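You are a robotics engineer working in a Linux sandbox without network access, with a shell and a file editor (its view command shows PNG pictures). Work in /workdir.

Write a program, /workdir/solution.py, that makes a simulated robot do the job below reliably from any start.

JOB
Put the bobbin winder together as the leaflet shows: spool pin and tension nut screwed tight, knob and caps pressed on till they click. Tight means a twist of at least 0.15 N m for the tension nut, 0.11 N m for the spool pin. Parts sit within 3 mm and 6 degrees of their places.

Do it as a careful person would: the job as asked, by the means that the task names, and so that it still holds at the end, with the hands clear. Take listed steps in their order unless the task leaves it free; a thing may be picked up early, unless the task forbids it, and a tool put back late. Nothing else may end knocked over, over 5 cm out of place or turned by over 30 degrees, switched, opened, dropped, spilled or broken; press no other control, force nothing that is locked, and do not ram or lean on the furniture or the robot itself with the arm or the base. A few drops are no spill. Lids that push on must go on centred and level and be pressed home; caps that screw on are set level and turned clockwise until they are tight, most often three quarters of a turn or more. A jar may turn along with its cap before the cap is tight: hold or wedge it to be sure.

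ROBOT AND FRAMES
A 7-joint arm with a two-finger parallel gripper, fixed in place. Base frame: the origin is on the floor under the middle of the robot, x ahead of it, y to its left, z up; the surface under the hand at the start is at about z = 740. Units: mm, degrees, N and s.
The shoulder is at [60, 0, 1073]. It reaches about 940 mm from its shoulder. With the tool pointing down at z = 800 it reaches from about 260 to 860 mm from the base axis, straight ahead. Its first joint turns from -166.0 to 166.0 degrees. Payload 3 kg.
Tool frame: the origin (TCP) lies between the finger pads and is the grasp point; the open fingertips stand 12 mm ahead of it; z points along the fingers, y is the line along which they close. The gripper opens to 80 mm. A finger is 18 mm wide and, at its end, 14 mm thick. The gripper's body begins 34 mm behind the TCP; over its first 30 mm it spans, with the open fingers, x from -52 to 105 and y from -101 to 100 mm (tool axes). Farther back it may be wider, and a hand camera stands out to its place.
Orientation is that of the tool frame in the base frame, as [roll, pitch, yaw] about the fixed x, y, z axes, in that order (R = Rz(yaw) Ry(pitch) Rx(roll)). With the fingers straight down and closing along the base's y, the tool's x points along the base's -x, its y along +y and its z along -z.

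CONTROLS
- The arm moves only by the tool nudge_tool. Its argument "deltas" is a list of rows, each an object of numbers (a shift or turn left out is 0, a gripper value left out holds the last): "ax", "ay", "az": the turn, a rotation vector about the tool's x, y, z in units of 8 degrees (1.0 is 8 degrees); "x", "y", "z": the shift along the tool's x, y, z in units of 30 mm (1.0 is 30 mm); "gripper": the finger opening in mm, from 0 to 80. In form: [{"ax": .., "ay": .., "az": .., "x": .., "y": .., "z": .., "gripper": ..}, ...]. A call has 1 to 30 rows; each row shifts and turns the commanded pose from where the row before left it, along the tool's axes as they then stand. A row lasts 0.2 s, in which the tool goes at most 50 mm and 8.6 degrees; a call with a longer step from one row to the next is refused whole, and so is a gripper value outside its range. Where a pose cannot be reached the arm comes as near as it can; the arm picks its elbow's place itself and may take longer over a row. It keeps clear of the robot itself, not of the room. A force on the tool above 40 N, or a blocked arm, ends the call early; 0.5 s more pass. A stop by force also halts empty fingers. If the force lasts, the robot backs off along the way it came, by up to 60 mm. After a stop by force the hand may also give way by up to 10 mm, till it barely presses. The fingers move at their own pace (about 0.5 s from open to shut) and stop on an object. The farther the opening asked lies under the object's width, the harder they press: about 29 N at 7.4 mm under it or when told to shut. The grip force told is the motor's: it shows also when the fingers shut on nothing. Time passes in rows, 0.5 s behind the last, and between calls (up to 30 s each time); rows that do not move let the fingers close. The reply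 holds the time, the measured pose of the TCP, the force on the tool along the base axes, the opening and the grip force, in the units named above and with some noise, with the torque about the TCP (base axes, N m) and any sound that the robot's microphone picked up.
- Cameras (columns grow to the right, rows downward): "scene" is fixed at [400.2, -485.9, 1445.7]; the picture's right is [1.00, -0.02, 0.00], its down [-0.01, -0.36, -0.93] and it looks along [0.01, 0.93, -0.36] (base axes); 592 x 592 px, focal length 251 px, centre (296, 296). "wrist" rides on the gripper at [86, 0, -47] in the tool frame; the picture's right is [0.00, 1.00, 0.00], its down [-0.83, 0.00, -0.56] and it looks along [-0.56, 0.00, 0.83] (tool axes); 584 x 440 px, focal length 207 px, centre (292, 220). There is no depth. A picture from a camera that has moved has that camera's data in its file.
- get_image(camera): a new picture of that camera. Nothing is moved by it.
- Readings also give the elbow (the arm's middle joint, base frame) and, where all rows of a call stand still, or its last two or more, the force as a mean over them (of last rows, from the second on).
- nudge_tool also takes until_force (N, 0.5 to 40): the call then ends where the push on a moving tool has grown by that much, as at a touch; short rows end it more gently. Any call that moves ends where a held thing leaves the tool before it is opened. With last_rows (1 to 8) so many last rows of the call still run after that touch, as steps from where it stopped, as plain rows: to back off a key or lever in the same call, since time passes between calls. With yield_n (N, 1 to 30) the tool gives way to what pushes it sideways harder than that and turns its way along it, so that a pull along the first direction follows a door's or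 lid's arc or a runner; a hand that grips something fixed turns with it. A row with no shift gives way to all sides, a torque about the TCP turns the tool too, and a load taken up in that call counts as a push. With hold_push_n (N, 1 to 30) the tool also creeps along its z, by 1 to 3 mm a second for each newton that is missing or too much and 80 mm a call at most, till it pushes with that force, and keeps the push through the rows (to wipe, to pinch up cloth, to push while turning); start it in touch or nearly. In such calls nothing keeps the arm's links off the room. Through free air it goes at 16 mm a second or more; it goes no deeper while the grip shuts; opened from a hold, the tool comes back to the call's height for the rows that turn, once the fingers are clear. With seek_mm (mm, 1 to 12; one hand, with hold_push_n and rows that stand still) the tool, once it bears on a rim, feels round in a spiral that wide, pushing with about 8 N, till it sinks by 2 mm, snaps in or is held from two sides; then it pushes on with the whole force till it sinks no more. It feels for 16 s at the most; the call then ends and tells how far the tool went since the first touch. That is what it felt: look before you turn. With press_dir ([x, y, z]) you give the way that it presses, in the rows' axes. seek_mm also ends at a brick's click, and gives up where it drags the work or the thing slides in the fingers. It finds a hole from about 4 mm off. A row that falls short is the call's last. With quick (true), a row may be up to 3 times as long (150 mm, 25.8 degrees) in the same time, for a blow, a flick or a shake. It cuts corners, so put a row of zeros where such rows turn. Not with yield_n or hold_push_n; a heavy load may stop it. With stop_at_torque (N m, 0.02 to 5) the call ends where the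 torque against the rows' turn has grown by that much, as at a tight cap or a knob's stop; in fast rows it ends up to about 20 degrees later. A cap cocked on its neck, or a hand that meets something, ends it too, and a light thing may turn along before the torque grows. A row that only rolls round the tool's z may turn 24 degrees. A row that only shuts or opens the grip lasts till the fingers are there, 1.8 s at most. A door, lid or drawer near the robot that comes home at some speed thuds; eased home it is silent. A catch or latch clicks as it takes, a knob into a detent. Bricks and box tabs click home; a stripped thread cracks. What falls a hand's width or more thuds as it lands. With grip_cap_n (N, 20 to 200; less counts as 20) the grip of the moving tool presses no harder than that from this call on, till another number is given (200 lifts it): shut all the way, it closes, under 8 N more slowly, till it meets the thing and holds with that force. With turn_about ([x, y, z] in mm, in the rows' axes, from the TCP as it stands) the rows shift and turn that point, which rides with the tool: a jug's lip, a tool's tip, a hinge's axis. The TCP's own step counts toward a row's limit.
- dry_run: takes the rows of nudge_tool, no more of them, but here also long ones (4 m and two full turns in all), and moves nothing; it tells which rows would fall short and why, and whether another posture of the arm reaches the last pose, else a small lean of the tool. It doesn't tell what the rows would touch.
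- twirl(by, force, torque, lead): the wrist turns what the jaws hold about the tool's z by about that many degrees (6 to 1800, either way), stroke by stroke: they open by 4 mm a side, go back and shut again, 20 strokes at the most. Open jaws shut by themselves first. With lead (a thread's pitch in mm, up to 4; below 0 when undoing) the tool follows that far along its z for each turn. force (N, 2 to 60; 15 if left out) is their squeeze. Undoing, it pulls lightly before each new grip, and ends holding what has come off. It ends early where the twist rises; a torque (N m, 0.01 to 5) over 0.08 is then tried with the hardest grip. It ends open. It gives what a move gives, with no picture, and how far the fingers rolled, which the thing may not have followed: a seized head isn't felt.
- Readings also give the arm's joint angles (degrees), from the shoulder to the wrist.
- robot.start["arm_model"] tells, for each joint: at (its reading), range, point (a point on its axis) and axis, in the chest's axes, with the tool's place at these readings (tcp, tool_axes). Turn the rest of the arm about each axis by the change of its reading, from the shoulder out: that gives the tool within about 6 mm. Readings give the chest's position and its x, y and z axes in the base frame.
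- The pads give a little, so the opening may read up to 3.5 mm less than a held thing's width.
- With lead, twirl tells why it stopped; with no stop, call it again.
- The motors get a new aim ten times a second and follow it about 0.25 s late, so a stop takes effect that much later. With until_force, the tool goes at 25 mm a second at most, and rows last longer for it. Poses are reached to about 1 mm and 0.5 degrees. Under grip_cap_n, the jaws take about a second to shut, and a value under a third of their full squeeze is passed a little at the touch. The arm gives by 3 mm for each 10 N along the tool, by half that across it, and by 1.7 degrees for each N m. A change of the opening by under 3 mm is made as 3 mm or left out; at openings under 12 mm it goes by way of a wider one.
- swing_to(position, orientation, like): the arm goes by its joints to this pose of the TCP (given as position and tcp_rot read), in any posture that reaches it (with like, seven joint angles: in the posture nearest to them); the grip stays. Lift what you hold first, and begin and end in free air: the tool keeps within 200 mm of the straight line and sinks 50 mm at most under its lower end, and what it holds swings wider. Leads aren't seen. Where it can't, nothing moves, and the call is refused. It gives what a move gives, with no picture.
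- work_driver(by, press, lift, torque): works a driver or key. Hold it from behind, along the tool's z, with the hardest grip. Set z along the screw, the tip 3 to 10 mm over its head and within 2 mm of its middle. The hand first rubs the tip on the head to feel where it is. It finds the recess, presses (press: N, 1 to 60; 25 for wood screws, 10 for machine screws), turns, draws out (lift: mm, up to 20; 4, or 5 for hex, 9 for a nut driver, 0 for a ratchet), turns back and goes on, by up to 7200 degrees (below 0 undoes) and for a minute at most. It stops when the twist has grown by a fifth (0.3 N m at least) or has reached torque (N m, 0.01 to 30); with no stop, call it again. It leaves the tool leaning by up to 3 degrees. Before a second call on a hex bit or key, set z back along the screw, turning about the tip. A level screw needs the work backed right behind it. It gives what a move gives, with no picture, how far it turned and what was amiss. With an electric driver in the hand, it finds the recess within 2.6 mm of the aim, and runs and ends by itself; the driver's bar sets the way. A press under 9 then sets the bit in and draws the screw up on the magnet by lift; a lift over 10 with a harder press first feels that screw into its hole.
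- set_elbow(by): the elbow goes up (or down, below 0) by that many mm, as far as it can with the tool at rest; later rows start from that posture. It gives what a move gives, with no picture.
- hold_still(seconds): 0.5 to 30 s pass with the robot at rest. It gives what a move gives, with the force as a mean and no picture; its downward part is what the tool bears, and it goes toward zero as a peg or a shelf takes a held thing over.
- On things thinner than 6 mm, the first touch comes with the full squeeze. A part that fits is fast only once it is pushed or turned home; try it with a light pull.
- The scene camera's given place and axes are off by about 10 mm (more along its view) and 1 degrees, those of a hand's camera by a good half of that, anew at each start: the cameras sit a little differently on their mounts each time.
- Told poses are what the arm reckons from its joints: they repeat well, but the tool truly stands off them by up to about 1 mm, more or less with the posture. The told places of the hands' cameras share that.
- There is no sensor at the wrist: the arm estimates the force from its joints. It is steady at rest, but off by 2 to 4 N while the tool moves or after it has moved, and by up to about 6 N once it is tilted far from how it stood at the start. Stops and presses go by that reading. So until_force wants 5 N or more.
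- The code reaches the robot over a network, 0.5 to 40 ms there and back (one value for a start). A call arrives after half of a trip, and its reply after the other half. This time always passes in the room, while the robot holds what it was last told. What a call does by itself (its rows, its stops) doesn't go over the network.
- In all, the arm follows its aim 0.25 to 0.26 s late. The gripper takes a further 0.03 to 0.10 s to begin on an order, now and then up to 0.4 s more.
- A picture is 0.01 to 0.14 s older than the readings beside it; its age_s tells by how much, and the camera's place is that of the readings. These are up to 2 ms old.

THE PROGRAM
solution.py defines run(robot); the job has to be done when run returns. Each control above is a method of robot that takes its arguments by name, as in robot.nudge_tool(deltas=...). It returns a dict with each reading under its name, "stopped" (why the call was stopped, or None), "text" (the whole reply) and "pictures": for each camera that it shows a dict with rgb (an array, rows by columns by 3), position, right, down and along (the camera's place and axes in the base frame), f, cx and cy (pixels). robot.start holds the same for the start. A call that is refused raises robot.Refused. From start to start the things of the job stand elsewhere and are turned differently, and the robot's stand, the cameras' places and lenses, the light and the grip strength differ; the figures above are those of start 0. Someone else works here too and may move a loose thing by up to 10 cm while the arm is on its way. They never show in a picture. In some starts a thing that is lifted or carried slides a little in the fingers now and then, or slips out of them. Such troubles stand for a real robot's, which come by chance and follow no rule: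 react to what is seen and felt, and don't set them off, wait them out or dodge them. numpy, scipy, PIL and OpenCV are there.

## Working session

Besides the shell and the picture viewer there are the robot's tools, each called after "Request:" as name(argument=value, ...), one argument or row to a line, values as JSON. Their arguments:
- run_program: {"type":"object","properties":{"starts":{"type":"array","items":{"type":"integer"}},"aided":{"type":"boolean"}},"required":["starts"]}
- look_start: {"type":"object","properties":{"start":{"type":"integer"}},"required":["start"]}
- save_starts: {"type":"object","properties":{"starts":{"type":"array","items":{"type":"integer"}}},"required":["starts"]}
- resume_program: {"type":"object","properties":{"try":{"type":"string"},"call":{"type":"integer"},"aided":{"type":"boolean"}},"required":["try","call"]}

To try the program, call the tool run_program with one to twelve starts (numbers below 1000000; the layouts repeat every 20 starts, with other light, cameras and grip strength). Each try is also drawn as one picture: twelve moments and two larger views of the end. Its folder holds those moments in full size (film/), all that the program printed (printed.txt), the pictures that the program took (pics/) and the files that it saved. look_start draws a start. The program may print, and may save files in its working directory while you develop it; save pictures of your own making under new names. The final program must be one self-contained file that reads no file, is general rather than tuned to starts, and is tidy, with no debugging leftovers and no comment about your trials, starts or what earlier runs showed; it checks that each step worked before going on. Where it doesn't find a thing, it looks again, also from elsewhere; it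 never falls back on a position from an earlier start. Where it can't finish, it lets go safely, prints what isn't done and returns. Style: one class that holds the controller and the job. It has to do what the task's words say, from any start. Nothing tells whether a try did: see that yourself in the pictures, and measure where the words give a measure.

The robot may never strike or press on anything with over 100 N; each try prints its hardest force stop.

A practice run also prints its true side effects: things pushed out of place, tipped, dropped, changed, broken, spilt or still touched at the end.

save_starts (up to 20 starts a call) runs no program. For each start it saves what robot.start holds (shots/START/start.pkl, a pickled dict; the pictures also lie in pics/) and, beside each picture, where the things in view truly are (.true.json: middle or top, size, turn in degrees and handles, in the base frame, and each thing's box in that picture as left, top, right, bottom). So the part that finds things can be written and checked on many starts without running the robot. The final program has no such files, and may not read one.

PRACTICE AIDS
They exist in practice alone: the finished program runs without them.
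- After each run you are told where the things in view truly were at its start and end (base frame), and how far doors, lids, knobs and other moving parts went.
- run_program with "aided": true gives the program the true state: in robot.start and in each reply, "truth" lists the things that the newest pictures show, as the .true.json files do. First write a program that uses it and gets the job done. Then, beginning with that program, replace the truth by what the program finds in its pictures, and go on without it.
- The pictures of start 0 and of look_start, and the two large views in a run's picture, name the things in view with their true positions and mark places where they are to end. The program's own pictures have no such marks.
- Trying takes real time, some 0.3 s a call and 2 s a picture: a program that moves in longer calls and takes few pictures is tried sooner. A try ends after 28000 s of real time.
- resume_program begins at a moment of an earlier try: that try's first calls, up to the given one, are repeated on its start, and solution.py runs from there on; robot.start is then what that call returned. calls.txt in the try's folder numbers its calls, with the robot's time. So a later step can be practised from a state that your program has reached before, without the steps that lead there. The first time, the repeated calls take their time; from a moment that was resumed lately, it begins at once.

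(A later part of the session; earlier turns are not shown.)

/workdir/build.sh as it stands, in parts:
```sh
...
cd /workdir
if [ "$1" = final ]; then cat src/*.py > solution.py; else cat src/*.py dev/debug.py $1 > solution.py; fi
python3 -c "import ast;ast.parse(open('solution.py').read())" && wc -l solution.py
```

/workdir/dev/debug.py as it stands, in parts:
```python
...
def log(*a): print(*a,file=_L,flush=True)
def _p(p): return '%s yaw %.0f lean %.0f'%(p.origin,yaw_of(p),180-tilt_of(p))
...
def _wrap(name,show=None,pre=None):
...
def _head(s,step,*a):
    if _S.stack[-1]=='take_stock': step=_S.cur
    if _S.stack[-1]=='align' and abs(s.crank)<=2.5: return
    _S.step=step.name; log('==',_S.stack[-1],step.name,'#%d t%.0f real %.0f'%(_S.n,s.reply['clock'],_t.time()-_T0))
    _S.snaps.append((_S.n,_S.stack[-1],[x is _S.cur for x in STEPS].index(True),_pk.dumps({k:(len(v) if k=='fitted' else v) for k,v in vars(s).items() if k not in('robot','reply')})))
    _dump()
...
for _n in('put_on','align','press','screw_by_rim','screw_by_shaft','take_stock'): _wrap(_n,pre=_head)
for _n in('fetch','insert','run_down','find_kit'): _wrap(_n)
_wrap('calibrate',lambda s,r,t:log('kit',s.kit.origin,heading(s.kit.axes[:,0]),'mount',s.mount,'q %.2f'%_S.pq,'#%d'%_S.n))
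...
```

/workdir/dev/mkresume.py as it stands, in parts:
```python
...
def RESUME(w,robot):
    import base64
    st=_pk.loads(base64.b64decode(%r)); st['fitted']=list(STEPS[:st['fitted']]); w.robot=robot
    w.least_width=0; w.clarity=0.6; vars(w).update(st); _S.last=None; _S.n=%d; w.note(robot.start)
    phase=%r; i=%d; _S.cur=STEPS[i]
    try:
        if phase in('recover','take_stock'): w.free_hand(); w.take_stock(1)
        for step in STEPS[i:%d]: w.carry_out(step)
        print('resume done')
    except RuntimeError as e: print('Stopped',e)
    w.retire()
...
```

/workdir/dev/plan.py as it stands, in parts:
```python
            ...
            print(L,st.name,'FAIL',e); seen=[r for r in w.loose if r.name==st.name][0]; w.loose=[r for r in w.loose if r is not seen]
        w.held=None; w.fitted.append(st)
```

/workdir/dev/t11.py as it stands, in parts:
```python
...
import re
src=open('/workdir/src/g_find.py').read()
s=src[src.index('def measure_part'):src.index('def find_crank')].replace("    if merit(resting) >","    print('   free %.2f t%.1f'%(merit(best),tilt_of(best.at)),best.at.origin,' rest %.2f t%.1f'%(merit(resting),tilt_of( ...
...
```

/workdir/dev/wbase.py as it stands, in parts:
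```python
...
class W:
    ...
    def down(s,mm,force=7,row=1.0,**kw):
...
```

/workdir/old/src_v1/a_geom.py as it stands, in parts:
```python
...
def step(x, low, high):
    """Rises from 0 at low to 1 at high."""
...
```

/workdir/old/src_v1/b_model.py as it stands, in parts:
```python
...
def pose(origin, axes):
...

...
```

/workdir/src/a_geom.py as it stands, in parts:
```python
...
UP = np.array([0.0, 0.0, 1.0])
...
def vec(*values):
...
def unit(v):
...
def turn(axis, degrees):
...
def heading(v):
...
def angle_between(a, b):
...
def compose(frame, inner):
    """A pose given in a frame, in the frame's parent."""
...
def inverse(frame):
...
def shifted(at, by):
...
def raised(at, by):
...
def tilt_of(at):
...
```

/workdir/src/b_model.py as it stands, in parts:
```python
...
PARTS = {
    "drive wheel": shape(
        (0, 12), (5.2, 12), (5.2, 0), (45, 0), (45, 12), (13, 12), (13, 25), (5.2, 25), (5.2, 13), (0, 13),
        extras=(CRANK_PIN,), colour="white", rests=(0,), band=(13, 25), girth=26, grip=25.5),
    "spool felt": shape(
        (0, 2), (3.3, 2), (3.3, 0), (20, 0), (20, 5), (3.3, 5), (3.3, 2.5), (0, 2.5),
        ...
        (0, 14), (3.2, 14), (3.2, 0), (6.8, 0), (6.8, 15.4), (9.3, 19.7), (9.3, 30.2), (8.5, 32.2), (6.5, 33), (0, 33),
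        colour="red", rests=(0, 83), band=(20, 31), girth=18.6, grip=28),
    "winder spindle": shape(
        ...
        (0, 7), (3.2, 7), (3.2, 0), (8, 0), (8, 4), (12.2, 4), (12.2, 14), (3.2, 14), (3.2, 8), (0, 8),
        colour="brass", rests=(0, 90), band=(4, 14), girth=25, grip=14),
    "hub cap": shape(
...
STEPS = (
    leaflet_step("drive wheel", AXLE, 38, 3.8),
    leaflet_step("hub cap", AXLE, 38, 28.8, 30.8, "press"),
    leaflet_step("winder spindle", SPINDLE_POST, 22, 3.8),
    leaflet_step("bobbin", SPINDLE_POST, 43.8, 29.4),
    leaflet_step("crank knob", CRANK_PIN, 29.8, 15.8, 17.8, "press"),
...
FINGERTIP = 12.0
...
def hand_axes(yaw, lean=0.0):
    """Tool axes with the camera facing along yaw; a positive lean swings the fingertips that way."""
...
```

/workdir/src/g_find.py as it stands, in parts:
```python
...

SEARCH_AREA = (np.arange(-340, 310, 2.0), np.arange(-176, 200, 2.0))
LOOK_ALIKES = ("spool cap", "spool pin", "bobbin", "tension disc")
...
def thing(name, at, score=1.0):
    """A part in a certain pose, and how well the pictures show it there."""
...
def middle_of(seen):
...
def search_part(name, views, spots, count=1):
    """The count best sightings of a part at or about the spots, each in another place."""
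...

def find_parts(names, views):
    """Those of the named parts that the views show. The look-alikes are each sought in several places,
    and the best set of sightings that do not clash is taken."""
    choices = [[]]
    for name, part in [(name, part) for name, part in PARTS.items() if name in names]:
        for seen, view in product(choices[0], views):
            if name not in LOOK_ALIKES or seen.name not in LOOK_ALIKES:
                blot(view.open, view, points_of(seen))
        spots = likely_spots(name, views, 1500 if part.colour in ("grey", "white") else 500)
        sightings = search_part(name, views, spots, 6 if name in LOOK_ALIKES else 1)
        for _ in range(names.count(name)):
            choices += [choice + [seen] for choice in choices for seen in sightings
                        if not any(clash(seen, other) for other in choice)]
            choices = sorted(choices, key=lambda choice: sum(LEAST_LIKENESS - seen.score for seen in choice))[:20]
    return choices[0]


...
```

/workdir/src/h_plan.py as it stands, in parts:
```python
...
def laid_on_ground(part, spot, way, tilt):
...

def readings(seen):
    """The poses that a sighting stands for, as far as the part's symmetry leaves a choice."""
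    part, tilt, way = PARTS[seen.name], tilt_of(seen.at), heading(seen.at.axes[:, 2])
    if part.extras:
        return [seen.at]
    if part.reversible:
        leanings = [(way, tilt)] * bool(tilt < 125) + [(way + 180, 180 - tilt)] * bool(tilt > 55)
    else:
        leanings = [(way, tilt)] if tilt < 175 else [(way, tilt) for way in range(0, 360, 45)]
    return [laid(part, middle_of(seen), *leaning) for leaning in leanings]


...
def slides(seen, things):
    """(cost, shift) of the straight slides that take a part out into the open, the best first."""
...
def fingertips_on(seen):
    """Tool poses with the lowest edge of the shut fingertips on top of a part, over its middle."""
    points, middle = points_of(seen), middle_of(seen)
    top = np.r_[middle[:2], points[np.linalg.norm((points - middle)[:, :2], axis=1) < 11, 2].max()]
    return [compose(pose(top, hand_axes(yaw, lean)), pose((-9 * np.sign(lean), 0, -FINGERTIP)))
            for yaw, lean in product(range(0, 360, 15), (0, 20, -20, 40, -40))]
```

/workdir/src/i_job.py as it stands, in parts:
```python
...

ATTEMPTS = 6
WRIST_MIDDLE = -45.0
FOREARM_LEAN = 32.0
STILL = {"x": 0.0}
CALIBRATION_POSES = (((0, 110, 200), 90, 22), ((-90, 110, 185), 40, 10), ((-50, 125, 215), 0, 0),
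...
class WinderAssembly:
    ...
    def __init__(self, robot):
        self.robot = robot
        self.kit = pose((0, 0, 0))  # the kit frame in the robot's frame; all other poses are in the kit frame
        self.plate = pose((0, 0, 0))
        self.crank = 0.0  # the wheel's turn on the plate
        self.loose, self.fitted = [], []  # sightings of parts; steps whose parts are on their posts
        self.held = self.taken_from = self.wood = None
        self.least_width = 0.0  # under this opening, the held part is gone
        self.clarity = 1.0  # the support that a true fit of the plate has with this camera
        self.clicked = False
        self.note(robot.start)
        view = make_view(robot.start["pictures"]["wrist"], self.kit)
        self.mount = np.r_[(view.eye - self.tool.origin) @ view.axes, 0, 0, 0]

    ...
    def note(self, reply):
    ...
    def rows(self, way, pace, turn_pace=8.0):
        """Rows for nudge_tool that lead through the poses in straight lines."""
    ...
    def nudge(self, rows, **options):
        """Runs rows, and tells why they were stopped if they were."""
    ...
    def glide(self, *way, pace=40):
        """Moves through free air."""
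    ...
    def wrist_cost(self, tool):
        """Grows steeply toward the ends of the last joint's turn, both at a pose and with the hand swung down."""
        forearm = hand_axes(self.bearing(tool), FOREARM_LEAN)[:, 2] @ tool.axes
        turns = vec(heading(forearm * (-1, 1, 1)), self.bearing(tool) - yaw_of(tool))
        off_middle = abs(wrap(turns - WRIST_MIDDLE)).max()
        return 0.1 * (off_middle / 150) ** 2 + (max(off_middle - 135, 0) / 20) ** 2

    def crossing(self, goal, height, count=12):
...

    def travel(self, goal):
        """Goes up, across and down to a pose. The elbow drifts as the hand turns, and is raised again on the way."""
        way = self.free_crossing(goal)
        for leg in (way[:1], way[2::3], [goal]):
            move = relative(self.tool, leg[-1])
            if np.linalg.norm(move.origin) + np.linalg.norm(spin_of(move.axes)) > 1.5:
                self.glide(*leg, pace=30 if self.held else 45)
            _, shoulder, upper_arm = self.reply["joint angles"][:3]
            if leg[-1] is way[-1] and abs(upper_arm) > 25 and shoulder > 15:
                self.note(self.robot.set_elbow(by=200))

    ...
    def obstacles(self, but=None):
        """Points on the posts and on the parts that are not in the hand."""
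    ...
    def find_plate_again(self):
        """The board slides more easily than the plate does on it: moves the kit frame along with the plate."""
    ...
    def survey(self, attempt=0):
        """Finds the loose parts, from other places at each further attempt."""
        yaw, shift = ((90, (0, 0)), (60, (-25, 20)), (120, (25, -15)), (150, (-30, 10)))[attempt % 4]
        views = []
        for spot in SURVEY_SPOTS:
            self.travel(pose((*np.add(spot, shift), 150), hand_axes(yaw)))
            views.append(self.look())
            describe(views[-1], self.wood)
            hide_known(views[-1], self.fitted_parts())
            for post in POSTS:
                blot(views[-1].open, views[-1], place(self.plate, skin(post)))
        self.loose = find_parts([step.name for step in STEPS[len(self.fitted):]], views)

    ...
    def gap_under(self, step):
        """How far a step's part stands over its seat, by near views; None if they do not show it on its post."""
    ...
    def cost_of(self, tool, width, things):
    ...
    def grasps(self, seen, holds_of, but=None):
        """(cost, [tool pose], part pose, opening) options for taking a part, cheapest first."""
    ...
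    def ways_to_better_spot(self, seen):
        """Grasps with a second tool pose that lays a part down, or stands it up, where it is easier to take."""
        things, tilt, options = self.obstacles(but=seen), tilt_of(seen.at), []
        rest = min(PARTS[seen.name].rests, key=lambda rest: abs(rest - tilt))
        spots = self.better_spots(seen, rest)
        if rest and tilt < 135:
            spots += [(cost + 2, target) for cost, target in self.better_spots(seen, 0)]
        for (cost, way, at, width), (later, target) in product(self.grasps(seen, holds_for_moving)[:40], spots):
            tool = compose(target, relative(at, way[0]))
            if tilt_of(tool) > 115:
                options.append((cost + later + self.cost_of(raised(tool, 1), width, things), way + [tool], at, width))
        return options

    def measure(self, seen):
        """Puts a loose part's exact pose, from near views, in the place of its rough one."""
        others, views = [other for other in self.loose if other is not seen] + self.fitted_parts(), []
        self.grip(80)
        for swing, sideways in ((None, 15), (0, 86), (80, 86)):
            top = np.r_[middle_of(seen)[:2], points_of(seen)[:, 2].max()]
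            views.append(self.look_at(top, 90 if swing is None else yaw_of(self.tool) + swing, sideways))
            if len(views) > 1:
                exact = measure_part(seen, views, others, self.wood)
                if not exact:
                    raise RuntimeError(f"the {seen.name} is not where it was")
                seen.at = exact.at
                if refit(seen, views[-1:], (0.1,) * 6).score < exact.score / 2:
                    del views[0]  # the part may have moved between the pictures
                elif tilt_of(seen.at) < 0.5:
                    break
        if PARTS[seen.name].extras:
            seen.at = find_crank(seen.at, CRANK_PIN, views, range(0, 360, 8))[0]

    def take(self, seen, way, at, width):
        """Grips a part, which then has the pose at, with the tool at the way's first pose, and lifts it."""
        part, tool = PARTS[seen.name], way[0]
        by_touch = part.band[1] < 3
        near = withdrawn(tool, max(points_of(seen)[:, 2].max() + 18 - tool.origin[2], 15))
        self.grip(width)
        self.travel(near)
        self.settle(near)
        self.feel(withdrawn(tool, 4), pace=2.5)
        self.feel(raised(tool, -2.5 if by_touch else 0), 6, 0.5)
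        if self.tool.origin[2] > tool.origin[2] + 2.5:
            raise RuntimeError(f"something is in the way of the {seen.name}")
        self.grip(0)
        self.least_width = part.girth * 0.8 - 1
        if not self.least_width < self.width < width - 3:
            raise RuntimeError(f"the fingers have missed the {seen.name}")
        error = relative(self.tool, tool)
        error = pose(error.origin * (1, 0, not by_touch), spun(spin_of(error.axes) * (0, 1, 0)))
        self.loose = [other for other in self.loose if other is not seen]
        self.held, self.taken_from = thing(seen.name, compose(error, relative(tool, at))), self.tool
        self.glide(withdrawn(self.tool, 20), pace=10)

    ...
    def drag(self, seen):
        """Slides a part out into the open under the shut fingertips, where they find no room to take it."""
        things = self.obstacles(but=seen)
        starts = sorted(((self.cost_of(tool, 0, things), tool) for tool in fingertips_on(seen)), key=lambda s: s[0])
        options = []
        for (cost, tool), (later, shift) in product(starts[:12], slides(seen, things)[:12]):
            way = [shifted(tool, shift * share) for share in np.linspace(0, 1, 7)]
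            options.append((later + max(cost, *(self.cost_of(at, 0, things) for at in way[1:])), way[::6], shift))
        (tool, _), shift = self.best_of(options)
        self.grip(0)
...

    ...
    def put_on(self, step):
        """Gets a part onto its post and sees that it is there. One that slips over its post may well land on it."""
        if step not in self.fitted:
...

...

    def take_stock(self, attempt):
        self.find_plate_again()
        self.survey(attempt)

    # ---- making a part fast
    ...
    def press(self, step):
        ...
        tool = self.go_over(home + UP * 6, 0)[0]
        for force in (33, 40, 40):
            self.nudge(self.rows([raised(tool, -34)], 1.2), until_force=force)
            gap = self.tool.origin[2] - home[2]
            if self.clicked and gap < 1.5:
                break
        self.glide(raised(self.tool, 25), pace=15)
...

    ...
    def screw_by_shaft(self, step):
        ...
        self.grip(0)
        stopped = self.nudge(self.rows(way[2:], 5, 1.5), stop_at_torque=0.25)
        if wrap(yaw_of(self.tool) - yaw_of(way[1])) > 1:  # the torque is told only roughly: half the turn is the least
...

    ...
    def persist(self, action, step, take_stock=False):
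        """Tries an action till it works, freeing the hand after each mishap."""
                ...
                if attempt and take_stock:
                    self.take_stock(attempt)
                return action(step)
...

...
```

```bash
cd /workdir && cat > dev/ed.py <<'E'
M,G,H,J,F,C,R='src/b_model.py','src/g_find.py','src/h_plan.py','src/i_job.py','src/d_fit.py','src/c_calib.py','src/f_room.py'
def sub(p,a,b):
    s=open(p).read(); assert s.count(a)==1,(p,s.count(a),a); open(p,'w').write(s.replace(a,b))
E
python3 - <<'E'
exec(open('dev/ed.py').read())
sub(M,'colour="red", rests=(0, 83)','colour="red", rests=(0, 83, 180)')
sub(M,'colour="brass", rests=(0, 90)','colour="brass", rests=(0, 90, 180)')
sub(J,'rest = min(PARTS[seen.name].rests, key=lambda rest: abs(rest - tilt))','rest = min(PARTS[seen.name].rests, key=lambda rest: abs(rest - min(tilt, 120)))')
sub(G,'SEARCH_AREA = (np.arange(-340, 310, 2.0)','SEARCH_AREA = (np.arange(-354, 370, 2.0)')
sub(G,'''def find_parts(names, views):
    """Those of the named parts that the views show. The look-alikes are each sought in several places,
    and the best set of sightings that do not clash is taken."""
''','''def is_among(seen, others):
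    return any(other.name == seen.name and np.linalg.norm(middle_of(other) - middle_of(seen)) < 12 for other in others)


def find_parts(names, views, before, mistakes):
    """Those of the named parts that the views show. The look-alikes are each sought in several places, and the
    best set of sightings that do not clash is taken. What was seen before is favoured, known mistakes are left out."""
''')
sub(G,'''        sightings = search_part(name, views, spots, 6 if name in LOOK_ALIKES else 1)
''','''        count = (6 if name in LOOK_ALIKES else 1) + sum(seen.name == name for seen in mistakes)
        sightings = [thing(name, seen.at, seen.score * (1.2 if is_among(seen, before) else 1))
                     for seen in search_part(name, views, spots, count) if not is_among(seen, mistakes)]
''')
sub(J,'''        self.loose = find_parts([step.name for step in STEPS[len(self.fitted):]], views)''','''        self.loose = find_parts([step.name for step in STEPS[len(self.fitted):]], views, self.loose, self.mistakes[-3:])''')
sub(J,'''        self.held = self.taken_from = self.wood = None
''','''        self.mistakes = []  # sightings that a closer look has shown to be false
        self.held = self.taken_from = self.wood = None
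''')
sub(J,'''                if not exact:
                    raise''','''                if not exact:
                    self.mistakes.append(seen)
                    raise''')
sub(J,'''        if not self.least_width < self.width < width - 3:
''','''        if not self.least_width < self.width < width - 3:
            self.mistakes += [seen] * bool(seen.score < 0.45)
''')
sub(J,'''        self.clicked = False
        self.persist(self.put_on''','''        self.clicked, self.mistakes = False, []
        self.persist(self.put_on''')
sub(J,'''    def take_stock(self, attempt):
        self.find_plate_again()
        self.survey(attempt)
''','''    def take_stock(self, step, attempt):
        """Finds everything again after a mishap. A part that falls over its post may well land on it."""
        self.find_plate_again()
        if step not in self.fitted and self.gap_under(step) is not None:
            self.fitted.append(step)
        self.survey(attempt)
''')
sub(J,'self.take_stock(attempt)','self.take_stock(step, attempt)')
sub(J,'''"""Gets a part onto its post and sees that it is there. One that slips over its post may well land on it."""''','''"""Gets a part onto its post and sees that it is there."""''')
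sub(J,'ATTEMPTS = 6','ATTEMPTS = 8')
sub(J,'''        return 0.1 * (off_middle / 150) ** 2 + (max(off_middle - 135, 0) / 20) ** 2
''','''        wrist = tool.origin - WRIST_TO_TCP * tool.axes[:, 2]
        outward = (wrist - inverse(self.kit).origin) * (1, 1, 0)
        forearm_lean = FOREARM_LEAN_BY_WRIST @ (np.linalg.norm(outward), wrist[2], 1)
        bent_back = 90 - angle_between(tool.axes[:, 2], unit(outward)) - forearm_lean
        return 0.1 * (off_middle / 150) ** 2 + (max(off_middle - 135, 0) / 20) ** 2 + (max(bent_back - 13, 0) / 7) ** 2
''')
sub(J,'''"""Grows steeply toward the ends of the last joint's turn, both at a pose and with the hand swung down."""''','''"""Grows steeply toward the ends of the last joint's turn, both at a pose and with the hand swung down,
        and as the wrist bends back toward its stop."""''')
sub(J,'''FOREARM_LEAN = 32.0
''','''WRIST_TO_TCP = 210.0
FOREARM_LEAN = 32.0
FOREARM_LEAN_BY_WRIST = vec(0.102, 0.115, -62.5)  # per mm from the base, per mm of height, and an offset
''')
sub(J,'''    def travel(self, goal):
        """Goes up, across and down to a pose. The elbow drifts as the hand turns, and is raised again on the way."""
''','''    def unwind(self):
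        """Swings the arm back into its usual posture, high over the work."""
        self.nudge(self.rows([raised(self.tool, 250 - self.tool.origin[2])], 20))
        goal = compose(self.kit, pose((0, -30, 330), hand_axes(90)))
        self.note(self.robot.swing_to(position=goal.origin.tolist(),
                                      orientation=Rotation.from_matrix(goal.axes).as_euler("xyz", True).tolist(),
                                      like=[heading(goal.origin), 0, 0, 120, 0, 55, 0]))

    def travel(self, goal):
        """Goes to a pose. A wrist that has turned over gets stuck on the way, and is unwound first."""
        try:
            self.cross_to(goal)
        except RuntimeError:
            if self.reply["stopped"] or abs(self.reply["joint angles"][4]) < 90:
                raise
            self.unwind()
            self.cross_to(goal)

    def cross_to(self, goal):
        """Goes up, across and down to a pose. The elbow drifts as the hand turns, and is raised again on the way."""
''')
sub(J,'''        for force in (33, 40, 40):
            self.nudge(self.rows([raised(tool, -34)], 1.2), until_force=force)
            gap = self.tool.origin[2] - home[2]
            if self.clicked and gap < 1.5:
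''','''        for force in (28, 34, 40):
            self.nudge(self.rows([raised(tool, -34)], 1.2), until_force=force)
            gap = self.tool.origin[2] - home[2]
            self.glide(tool, pace=5)
            if self.clicked and gap < 1.5:
''')
sub(J,'stop_at_torque=0.25)','stop_at_torque=0.15)')
sub(H,'''    """Tool poses with the lowest edge of the shut fingertips on top of a part, over its middle."""''','''    """(cost, tool pose) with the lowest edge of the shut fingertips on top of a part, at or near its middle."""''')
sub(H,'''    return [compose(pose(top, hand_axes(yaw, lean)), pose((-9 * np.sign(lean), 0, -FINGERTIP)))
            for yaw, lean in product(range(0, 360, 15), (0, 20, -20, 40, -40))]''','''    return [(off / 10, compose(pose(top - turn(UP, yaw)[:, 0] * off * np.sign(lean or 1), hand_axes(yaw, lean)),
                               pose((-9 * np.sign(lean), 0, -FINGERTIP))))
            for yaw, lean, off in product(range(0, 360, 15), (0, 20, -20, 40, -40), (0, 6))]''')
sub(J,'''        things = self.obstacles(but=seen)
        starts = sorted(((self.cost_of(tool, 0, things), tool) for tool in fingertips_on(seen)), key=lambda s: s[0])
        options = []
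        for (cost, tool), (later, shift) in product(starts[:12], slides(seen, things)[:12]):
            way = [shifted(tool, shift * share) for share in np.linspace(0, 1, 7)]
            options.append((later + max(cost, *(self.cost_of(at, 0, things) for at in way[1:])), way[::6], shift))
''','''        part, things, options = PARTS[seen.name], self.obstacles(but=seen), []
        starts = sorted(((cost + self.cost_of(tool, 0, things), tool) for cost, tool in fingertips_on(seen)),
                        key=lambda start: start[0])
        for later, shift in slides(seen, things)[:24]:
            at = laid_on_ground(part, middle_of(seen) + shift, heading(seen.at.axes[:, 2]), rest_of(seen))
            later += min([5] + [grasp[0] for grasp in self.grasps(thing(seen.name, at), holds_for_moving, seen)])
            for cost, tool in starts[:12]:
                way = [shifted(tool, shift * share) for share in np.linspace(0, 1, 7)]
                options.append((later + max(cost, *(self.cost_of(at, 0, things) for at in way[1:])), way[::6], shift))
''')
sub(J,'''        rest = min(PARTS[seen.name].rests, key=lambda rest: abs(rest - min(tilt, 120)))
''','''        rest = rest_of(seen)
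''')
sub(H,'''def readings(seen):''','''def rest_of(seen):
    """The nearest tilt at which a part lies still, other than upside down."""
    return min(PARTS[seen.name].rests, key=lambda rest: abs(rest - min(tilt_of(seen.at), 120)))


def readings(seen):''')
s=open('dev/debug.py').read().replace("if _S.stack[-1]=='take_stock': step=_S.cur\n    ","").replace("for _n in('fetch',","_wrap('unwind',lambda s,r,t:log('  unwound',s.reply['joint angles']),pre=lambda s:log('  unwind',_p(s.tool),s.reply['joint angles']))\nfor _n in('measure','fetch',"); open('dev/debug.py','w').write(s)
s=open('dev/mkresume.py').read().replace("w.take_stock(1)","w.take_stock(STEPS[i],1)").replace("w.least_width=0;","w.least_width=0; w.mistakes=[];"); open('dev/mkresume.py','w').write(s)
s=open('dev/diag.py').read().replace("w.held=None;","w.held=None; w.mistakes=[];"); open('dev/diag.py','w').write(s)
E
(python3 dev/plan.py 0 1 2 3 4 5 6 7 8 9 > /tmp/q0.txt 2>&1 & python3 dev/plan.py 10 11 12 13 14 15 16 17 18 19 > /tmp/q1.txt 2>&1; wait); diff <(cat /tmp/p0.txt /tmp/p1.txt | sed -E 's/ [0-9]+s$//') <(cat /tmp/q0.txt /tmp/q1.txt| sed -E 's/ [0-9]+s$//') | grep "^>" | cut -c1-110
```

```text
>  0 spool pin      t 98 pick  143/-10 h33 w18 [ 1.  6. 19.] MOVE to [-200.   40.    8.] head -90
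>  0 spool pin      t 98 pick   90/ 22 h35 w18 [ 1.  5. 16.] put  170/-76 c1.5
>  0 spool          t 90 pick   88/ -0 h37 w44 [ 7.  6. 21.] MOVE to [-200.   40.   16.] head 180
>  0 spool          t 90 pick -180/-46 h39 w44 [ 3.  6. 13.] put  -90/ 44 c0.3
>  1 crank knob     t 83 pick   59/ 14 h30 w31 [ 1.  6. 17.] put   30/-69 c1.1
>  3 spool pin      t 98 pick -111/-20 h55 w18 [ 1.  6. 15.] MOVE to [-160.  -60.    8.] head -90
>  3 spool pin      t 98 pick   90/ 26 h45 w18 [ 1.  6. 17.] put  160/-72 c1.4
>  4 spool pin      t 98 pick  103/  0 h54 w29 [ 1.  4. 22.] MOVE to [-200.   40.    8.] head -60
>  4 spool pin      t 98 pick  120/ 26 h35 w18 [ 1.  5. 10.] put  170/-72 c1.2
>  9 spool pin      t 98 pick   65/  0 h34 w18 [11.  6. 14.] MOVE to [-180.  -60.    8.] head -120
>  9 spool pin      t 98 pick   60/ 26 h45 w18 [ 1.  6. 18.] put -160/-72 c1.3
> 12 spool pin      t 98 pick -133/-10 h33 w18 [ 1.  6. 14.] MOVE to [-200.   40.    8.] head -60
> 12 spool pin      t 98 pick  120/ 26 h35 w18 [ 1.  5. 10.] put  170/-72 c1.2
> 13 crank knob     t 83 pick   89/  0 h17 w46 [ 2.  6. 15.] MOVE to [-200.   40.    9.] head 180
> 13 crank knob     t 83 pick -180/-42 h28 w31 [ 1.  6. 20.] put  170/ 41 c0.3
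> 14 spool pin      t 98 pick -173/  0 h44 w18 [ 1.  6. 13.] MOVE to [-180.  -40.    8.] head -120
> 14 spool pin      t 98 pick   60/ 22 h55 w18 [ 1.  6. 25.] put -160/-76 c1.6
> 18 crank knob     t 83 pick   81/ 15 h21 w43 [ 1.  3. 15.] MOVE to [200. -40.   9.] head -90
> 18 crank knob     t 83 pick   90/ 26 h25 w31 [ 1.  6. 18.] put   30/-57 c0.6
> 18 spool          t 90 pick   86/ 22 h38 w44 [ 4.  6. 19.] put  160/-68 c1.0
```

```bash
cd /workdir; ls; wc -l src/*; cat build.sh; ls dev
```

```text
build.sh
dev
old
pics
runs
shots
solution.py
src
start0
tab.py
v
  122 src/a_geom.py
  145 src/b_model.py
  125 src/c_calib.py
  139 src/d_fit.py
   48 src/f_room.py
  291 src/g_find.py
  167 src/h_plan.py
  686 src/i_job.py
 1723 total
#!/bin/sh
cd /workdir
if [ "$1" = final ]; then cat src/*.py > solution.py; else cat src/*.py dev/debug.py $1 > solution.py; fi
python3 -c "import ast;ast.parse(open('solution.py').read())" && wc -l solution.py
_resume.py
_x.py
_y.py
absent.py
arm.py
ba0.py
ba1.py
basic.py
cal1.py
chk.py
col.py
debug.py
det.py
diag.py
drop_report.py
drops.py
ed.py
exp.py
hand.py
held.py
jumps.py
kit0.py
lay.py
leaf.py
lg.sh
lib.py
meas_data.py
meas_eval.py
meas_rep.py
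met.py
met1.py
met2.py
mkresume.py
mont.py
plan.py
proto1.py
show.py
snap.py
survey0.py
t1.py
t10.py
t11.py
t2.py
t3.py
t4.py
t5.py
t6.py
t7.py
t8.py
t9.py
tr.py
tr2.py
wbase.py
```

```bash
cd /workdir; cat src/a_geom.py src/b_model.py
```

```text
"""Assembles the bobbin winder in the leaflet's order, guided by the wrist camera and by touch."""
from functools import cache
from itertools import product
from types import SimpleNamespace

import cv2
import numpy as np
from scipy.optimize import least_squares
from scipy.spatial.transform import Rotation

# ---------------------------------------------------------------------------- geometry

UP = np.array([0.0, 0.0, 1.0])
DOWN = np.diag([-1.0, 1.0, -1.0])


def vec(*values):
    return np.array(values, float)


def unit(v):
    return v / np.maximum(np.linalg.norm(v, axis=-1, keepdims=True), 1e-9)


def spun(rotation_vector):
    return Rotation.from_rotvec(rotation_vector, degrees=True).as_matrix()


def spin_of(axes):
    return Rotation.from_matrix(axes).as_rotvec(degrees=True)


def turn(axis, degrees):
    return spun(unit(np.asarray(axis, float)) * degrees)


def heading(v):
    return np.degrees(np.arctan2(v[1], v[0]))


def wrap(degrees):
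    return (degrees + 180.0) % 360.0 - 180.0


def angle_between(a, b):
    return np.degrees(np.arccos(np.clip(a @ b, -1.0, 1.0)))


def upright_to(axis):
    """The shortest turn that takes the vertical to axis."""
    return turn(np.cross(UP, axis) + (1e-9, 0, 0), angle_between(UP, axis))


def pose(origin, axes=np.eye(3)):
    return SimpleNamespace(origin=np.array(origin, float), axes=axes)


def place(frame, points):
    """Points given in a frame, in the frame's parent."""
    return frame.origin + np.asarray(points) @ frame.axes.T


def within(frame, points):
    """Points given in a frame's parent, in the frame."""
    return (np.asarray(points) - frame.origin) @ frame.axes


def compose(frame, inner):
    """A pose given in a frame, in the frame's parent."""
    return pose(place(frame, inner.origin), frame.axes @ inner.axes)


def relative(frame, outer):
    """A pose given in a frame's parent, in the frame."""
    return pose(within(frame, outer.origin), frame.axes.T @ outer.axes)


def inverse(frame):
    return relative(frame, pose((0, 0, 0)))


def shifted(at, by):
    return pose(at.origin + by, at.axes)


def raised(at, by):
    return shifted(at, UP * by)


def toward(start, goal, share):
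    """The pose that lies that share of the straight way from start to goal."""
    leg = relative(start, goal)
    return compose(start, pose(leg.origin * share, spun(spin_of(leg.axes) * share)))


def tilt_of(at):
    return angle_between(UP, at.axes[:, 2])


def grid(*axes):
    return np.stack(np.meshgrid(*axes, indexing="ij"), -1)


def project(view, points):
    """Pixel coordinates of points; what lies behind the camera lands far outside the picture."""
    q = (points - view.eye) @ view.axes
    pixels = view.f * q[..., :2] / np.maximum(q[..., 2:], 1.0) + view.centre
    return np.where(q[..., 2:] > 1.0, pixels, -1e4)


def sample(image, pixels, method=cv2.INTER_LINEAR):
    """Image values at an array of pixel coordinates; zero outside the picture."""
    flat = pixels.reshape(-1, 2).astype(np.float32)
    count = len(flat)
    padded = np.pad(flat, ((0, 1024 - count % 1024), (0, 0))).reshape(-1, 1024, 2)
    values = cv2.remap(image, padded, None, method)
    return values.reshape(-1, *image.shape[2:])[:count].reshape(*pixels.shape[:-1], *image.shape[2:])


def ramp(x, low, high):
    """Rises from 0 at low to 1 at high."""
    return np.clip((x - low) / (high - low), 0.0, 1.0)


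# ---------------------------------------------------------------------------- the kit
# Kit frame: origin on the board under the middle of the winder's base plate,
# x along the plate (to the right when facing the leaflet), y toward the leaflet, z up.

BOARD_Z = 748.0
TABLE = -8.0
PLATE = 20.0
PLATE_HALF = vec(110, 55)
PLATE_CORNER = 16.5
PLATE_FILLET = 4.0
MAT = ((-277, -161), (277, 168))
TABLE_BOX = ((-2000, -2000, -500), (2000, 2000, TABLE))
BOARD_BOX = ((-245, -105, -50), (245, 355, 0))
PLATE_BOX = ((-110, -55, -50), (110, 55, PLATE))
PLATE_BOX_WITH_PLAY = ((-112.5, -57.5, -50), (112.5, 57.5, PLATE))
RAIL_BOX = ((-63, 101, -50), (102, 109, 10))
NEIGHBOUR_BOXES = (((-900, -140, -50), (-362, 400, 45)), ((325, -100, -50), (900, 400, 40)))
FLAT_THINGS = np.array([TABLE_BOX, BOARD_BOX, PLATE_BOX_WITH_PLAY, RAIL_BOX, *NEIGHBOUR_BOXES], float)
LEAFLET = pose((0, 152.5, 4), turn((1, 0, 0), 60))
LEAFLET_SIZE = vec(420, 302)
SLOPING_THINGS = np.array([((-212, -3, -150), (212, 305, 0)), ((-900, 0, -200), (-370, 330, -40))], float)


def shape(*profile, **traits):
    """A solid of revolution. Its profile runs from bottom to top as (radius, height) pairs."""
    profile = np.array(profile, float)
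    traits = dict(at=vec(0, 0, 0), extras=(), reversible=False, bore=None) | traits
    return SimpleNamespace(profile=profile, radius=profile[:, 0].max(), height=profile[:, 1].max(), **traits)


AXLE = shape((0, 0), (10.9, 0), (10.9, 3.8), (5, 3.8), (5, 37), (4, 38), (0, 38), at=vec(60, 0, PLATE))
SPINDLE_POST = shape((0, 0), (6.5, 0), (6.5, 3.8), (3, 3.8), (3, 21), (2, 22), (0, 22), at=vec(2.8, 0, PLATE))
TENSION_POST = shape((0, 0), (8, 0), (8, 23.7), (3, 23.7), (3, 61), (2, 62), (0, 62), at=vec(-40, -25, PLATE))
STUD = shape((0, 0), (3, 0), (3, 9.8), (2.2, 10.5), (0, 10.5), at=vec(-80, 20, PLATE))
POSTS = (AXLE, SPINDLE_POST, TENSION_POST, STUD)
CRANK_PIN = shape((0, 0), (3, 0), (3, 13), (2, 14), (0, 14), at=vec(34, 0, 12))
PEGS = [shape((0, 0), (3, 0), (3, 7), (0, 7), at=vec(x, y, 0))
        for x, y in ((-105, 105), (-165, 80), (160, 0), (160, -65))]

# The parts, the most distinctive first. rests: the tilts at which one lies still on a flat top. The pads take it
# between the heights of band, where it is girth wide; from above, with the TCP at the height grip.
# bore: the radius of the hole by which it is told from others, or its bottom from its top.
PARTS = {
    "drive wheel": shape(
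        (0, 12), (5.2, 12), (5.2, 0), (45, 0), (45, 12), (13, 12), (13, 25), (5.2, 25), (5.2, 13), (0, 13),
        extras=(CRANK_PIN,), colour="white", rests=(0,), band=(13, 25), girth=26, grip=25.5),
    "spool felt": shape(
        (0, 2), (3.3, 2), (3.3, 0), (20, 0), (20, 5), (3.3, 5), (3.3, 2.5), (0, 2.5),
        reversible=True, colour="red", rests=(0,), band=(0, 5), girth=40, grip=12.5),
    "spool": shape(
        (0, 20), (4.4, 20), (4.4, 0), (16, 0), (16, 3), (15.1, 3), (15.1, 42), (16, 42), (16, 45), (4.4, 45),
        (4.4, 25), (0, 25),
        reversible=True, colour="orange with white", rests=(0, 90), band=(12, 45), girth=32, grip=36),
    "crank knob": shape(
        (0, 14), (3.2, 14), (3.2, 0), (6.8, 0), (6.8, 15.4), (9.3, 19.7), (9.3, 30.2), (8.5, 32.2), (6.5, 33), (0, 33),
        colour="red", rests=(0, 83, 180), band=(20, 31), girth=18.6, grip=28),
    "winder spindle": shape(
        (0, 18), (3.3, 18), (3.3, 0), (12, 0), (12, 12), (7.9, 12), (7.9, 25.6), (3, 25.6), (3, 39), (2, 40), (0, 40),
        colour="brass or black", rests=(0, 90, 107), band=(13, 25.6), girth=16, grip=25.5),
    "tension nut": shape(
        (0, 7), (3.2, 7), (3.2, 0), (8, 0), (8, 4), (12.2, 4), (12.2, 14), (3.2, 14), (3.2, 8), (0, 8),
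        colour="brass", rests=(0, 90, 180), band=(4, 14), girth=25, grip=14),
    "hub cap": shape(
        (0, 10), (5.2, 10), (5.2, 0), (10.9, 0), (10.9, 9.8), (10.7, 10), (10.9, 10.4), (10.9, 12.6), (10.5, 13.7),
        (0, 14),
        bore=5.2, colour="black", rests=(0, 90), band=(0, 13), girth=22, grip=14),
    "spool cap": shape(
        (0, 10), (3.2, 10), (3.2, 0), (11.9, 0), (11.9, 9.8), (11.7, 10), (11.9, 10.4), (11.9, 12.6), (11.5, 13.7),
        (0, 14),
        bore=3.2, colour="white", rests=(0, 90), band=(0, 13), girth=24, grip=14),
    "spool pin": shape(
        (0, 10), (3.2, 10), (3.2, 0), (9.8, 0), (10.9, 1.1), (10.9, 15.3), (9.8, 16.4), (3, 16.4), (3, 75), (2, 76),
        (0, 76),
        colour="grey", rests=(0, 98), band=(24, 66), girth=6, grip=50),
    "bobbin": shape(
        (0, 5), (3.3, 5), (3.3, 0), (12.6, 0), (12.6, 0.8), (4.4, 0.8), (4.4, 10.2), (12.6, 10.2), (12.6, 11),
        (3.3, 11), (3.3, 6), (0, 6),
        reversible=True, bore=3.3, colour="grey", rests=(0, 90), band=(0, 11), girth=25, grip=13.5),
    "tension disc": shape(
        (0, 0), (13, 0), (13, 1.5), (7, 3.5), (3.3, 3.5), (3.3, 0.5), (0, 0.5),
        reversible=True, bore=3.3, colour="grey", rests=(0,), band=(0, 2), girth=26, grip=12),
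    "tension spring": shape(
        (0, 7), (4.8, 7), (4.8, 0), (6.3, 0), (6.3, 14.7), (4.8, 14.7), (4.8, 8), (0, 8),
        reversible=True, colour="grey", rests=(0, 90), band=(0, 14.5), girth=12.6, grip=14),
}


def leaflet_step(name, post, entry, seat, rest=None, finish=None):
    """Heights over the plate of a part's bottom: where it meets its post, where it ends, where it is let go."""
    return SimpleNamespace(name=name, part=PARTS[name], post=post, entry=entry, seat=seat, rest=rest or seat,
                           finish=finish)


STEPS = (
    leaflet_step("drive wheel", AXLE, 38, 3.8),
    leaflet_step("hub cap", AXLE, 38, 28.8, 30.8, "press"),
    leaflet_step("winder spindle", SPINDLE_POST, 22, 3.8),
    leaflet_step("bobbin", SPINDLE_POST, 43.8, 29.4),
    leaflet_step("crank knob", CRANK_PIN, 29.8, 15.8, 17.8, "press"),
    leaflet_step("tension disc", TENSION_POST, 62, 23.7),
    leaflet_step("tension disc", TENSION_POST, 62, 27.2),
    leaflet_step("tension spring", TENSION_POST, 62, 30.7),
    leaflet_step("tension nut", TENSION_POST, 62, 45.7, 50.9, "screw by the rim"),
    leaflet_step("spool pin", STUD, 10.5, 0, 6, "screw by the shaft"),
    leaflet_step("spool felt", STUD, 76, 16.4, 34),
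    leaflet_step("spool", STUD, 76, 21.4),
    leaflet_step("spool cap", STUD, 76, 66.4, 68.4, "press"),
)
WHEEL, KNOB = STEPS[0], STEPS[4]
WHEEL_FACE = PLATE + WHEEL.seat + CRANK_PIN.at[2]

# ---------------------------------------------------------------------------- the hand

CAMERA = vec(86, 0, -47)
FINGERTIP = 12.0
FINGER_BOXES = 6
CORNERS = grid(*[[0, 1]] * 3).reshape(8, 3)


def hand_axes(yaw, lean=0.0):
    """Tool axes with the camera facing along yaw; a positive lean swings the fingertips that way."""
    return turn(UP, yaw) @ turn((0, -1, 0), lean) @ DOWN


def yaw_of(tool):
    """The way that the camera would face if the hand swung back to straight down."""
    return heading(-upright_to(-tool.axes[:, 2]).T @ tool.axes[:, 0])


def hand_boxes(width):
    """The hand as boxes in the tool frame: rows of lowest and highest corners, the fingers first."""
    w = width / 2
    finger = [((-9, w, -6), (9, w + 14.5, FINGERTIP)),
              ((-10, w + 7, -15), (10, w + 21, -6)),
              ((-10.5, w + 11, -34), (10.5, w + 27, -15))]
    other = [((a[0], -b[1], a[2]), (b[0], -a[1], b[2])) for a, b in finger]
    body = [((-19, -101, -45), (19, 101, -34)),
            ((-35, -104, -128), (35, 104, -45)),
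            ((-52, -17, -80), (-28, 17, -44)),
            ((70, -18, -82), (105, 18, -45)),
            ((30, -27, -100), (80, 27, -50)),
            ((-55, -55, -290), (55, 55, -128))]
    return np.array(finger + other + body, float)
```

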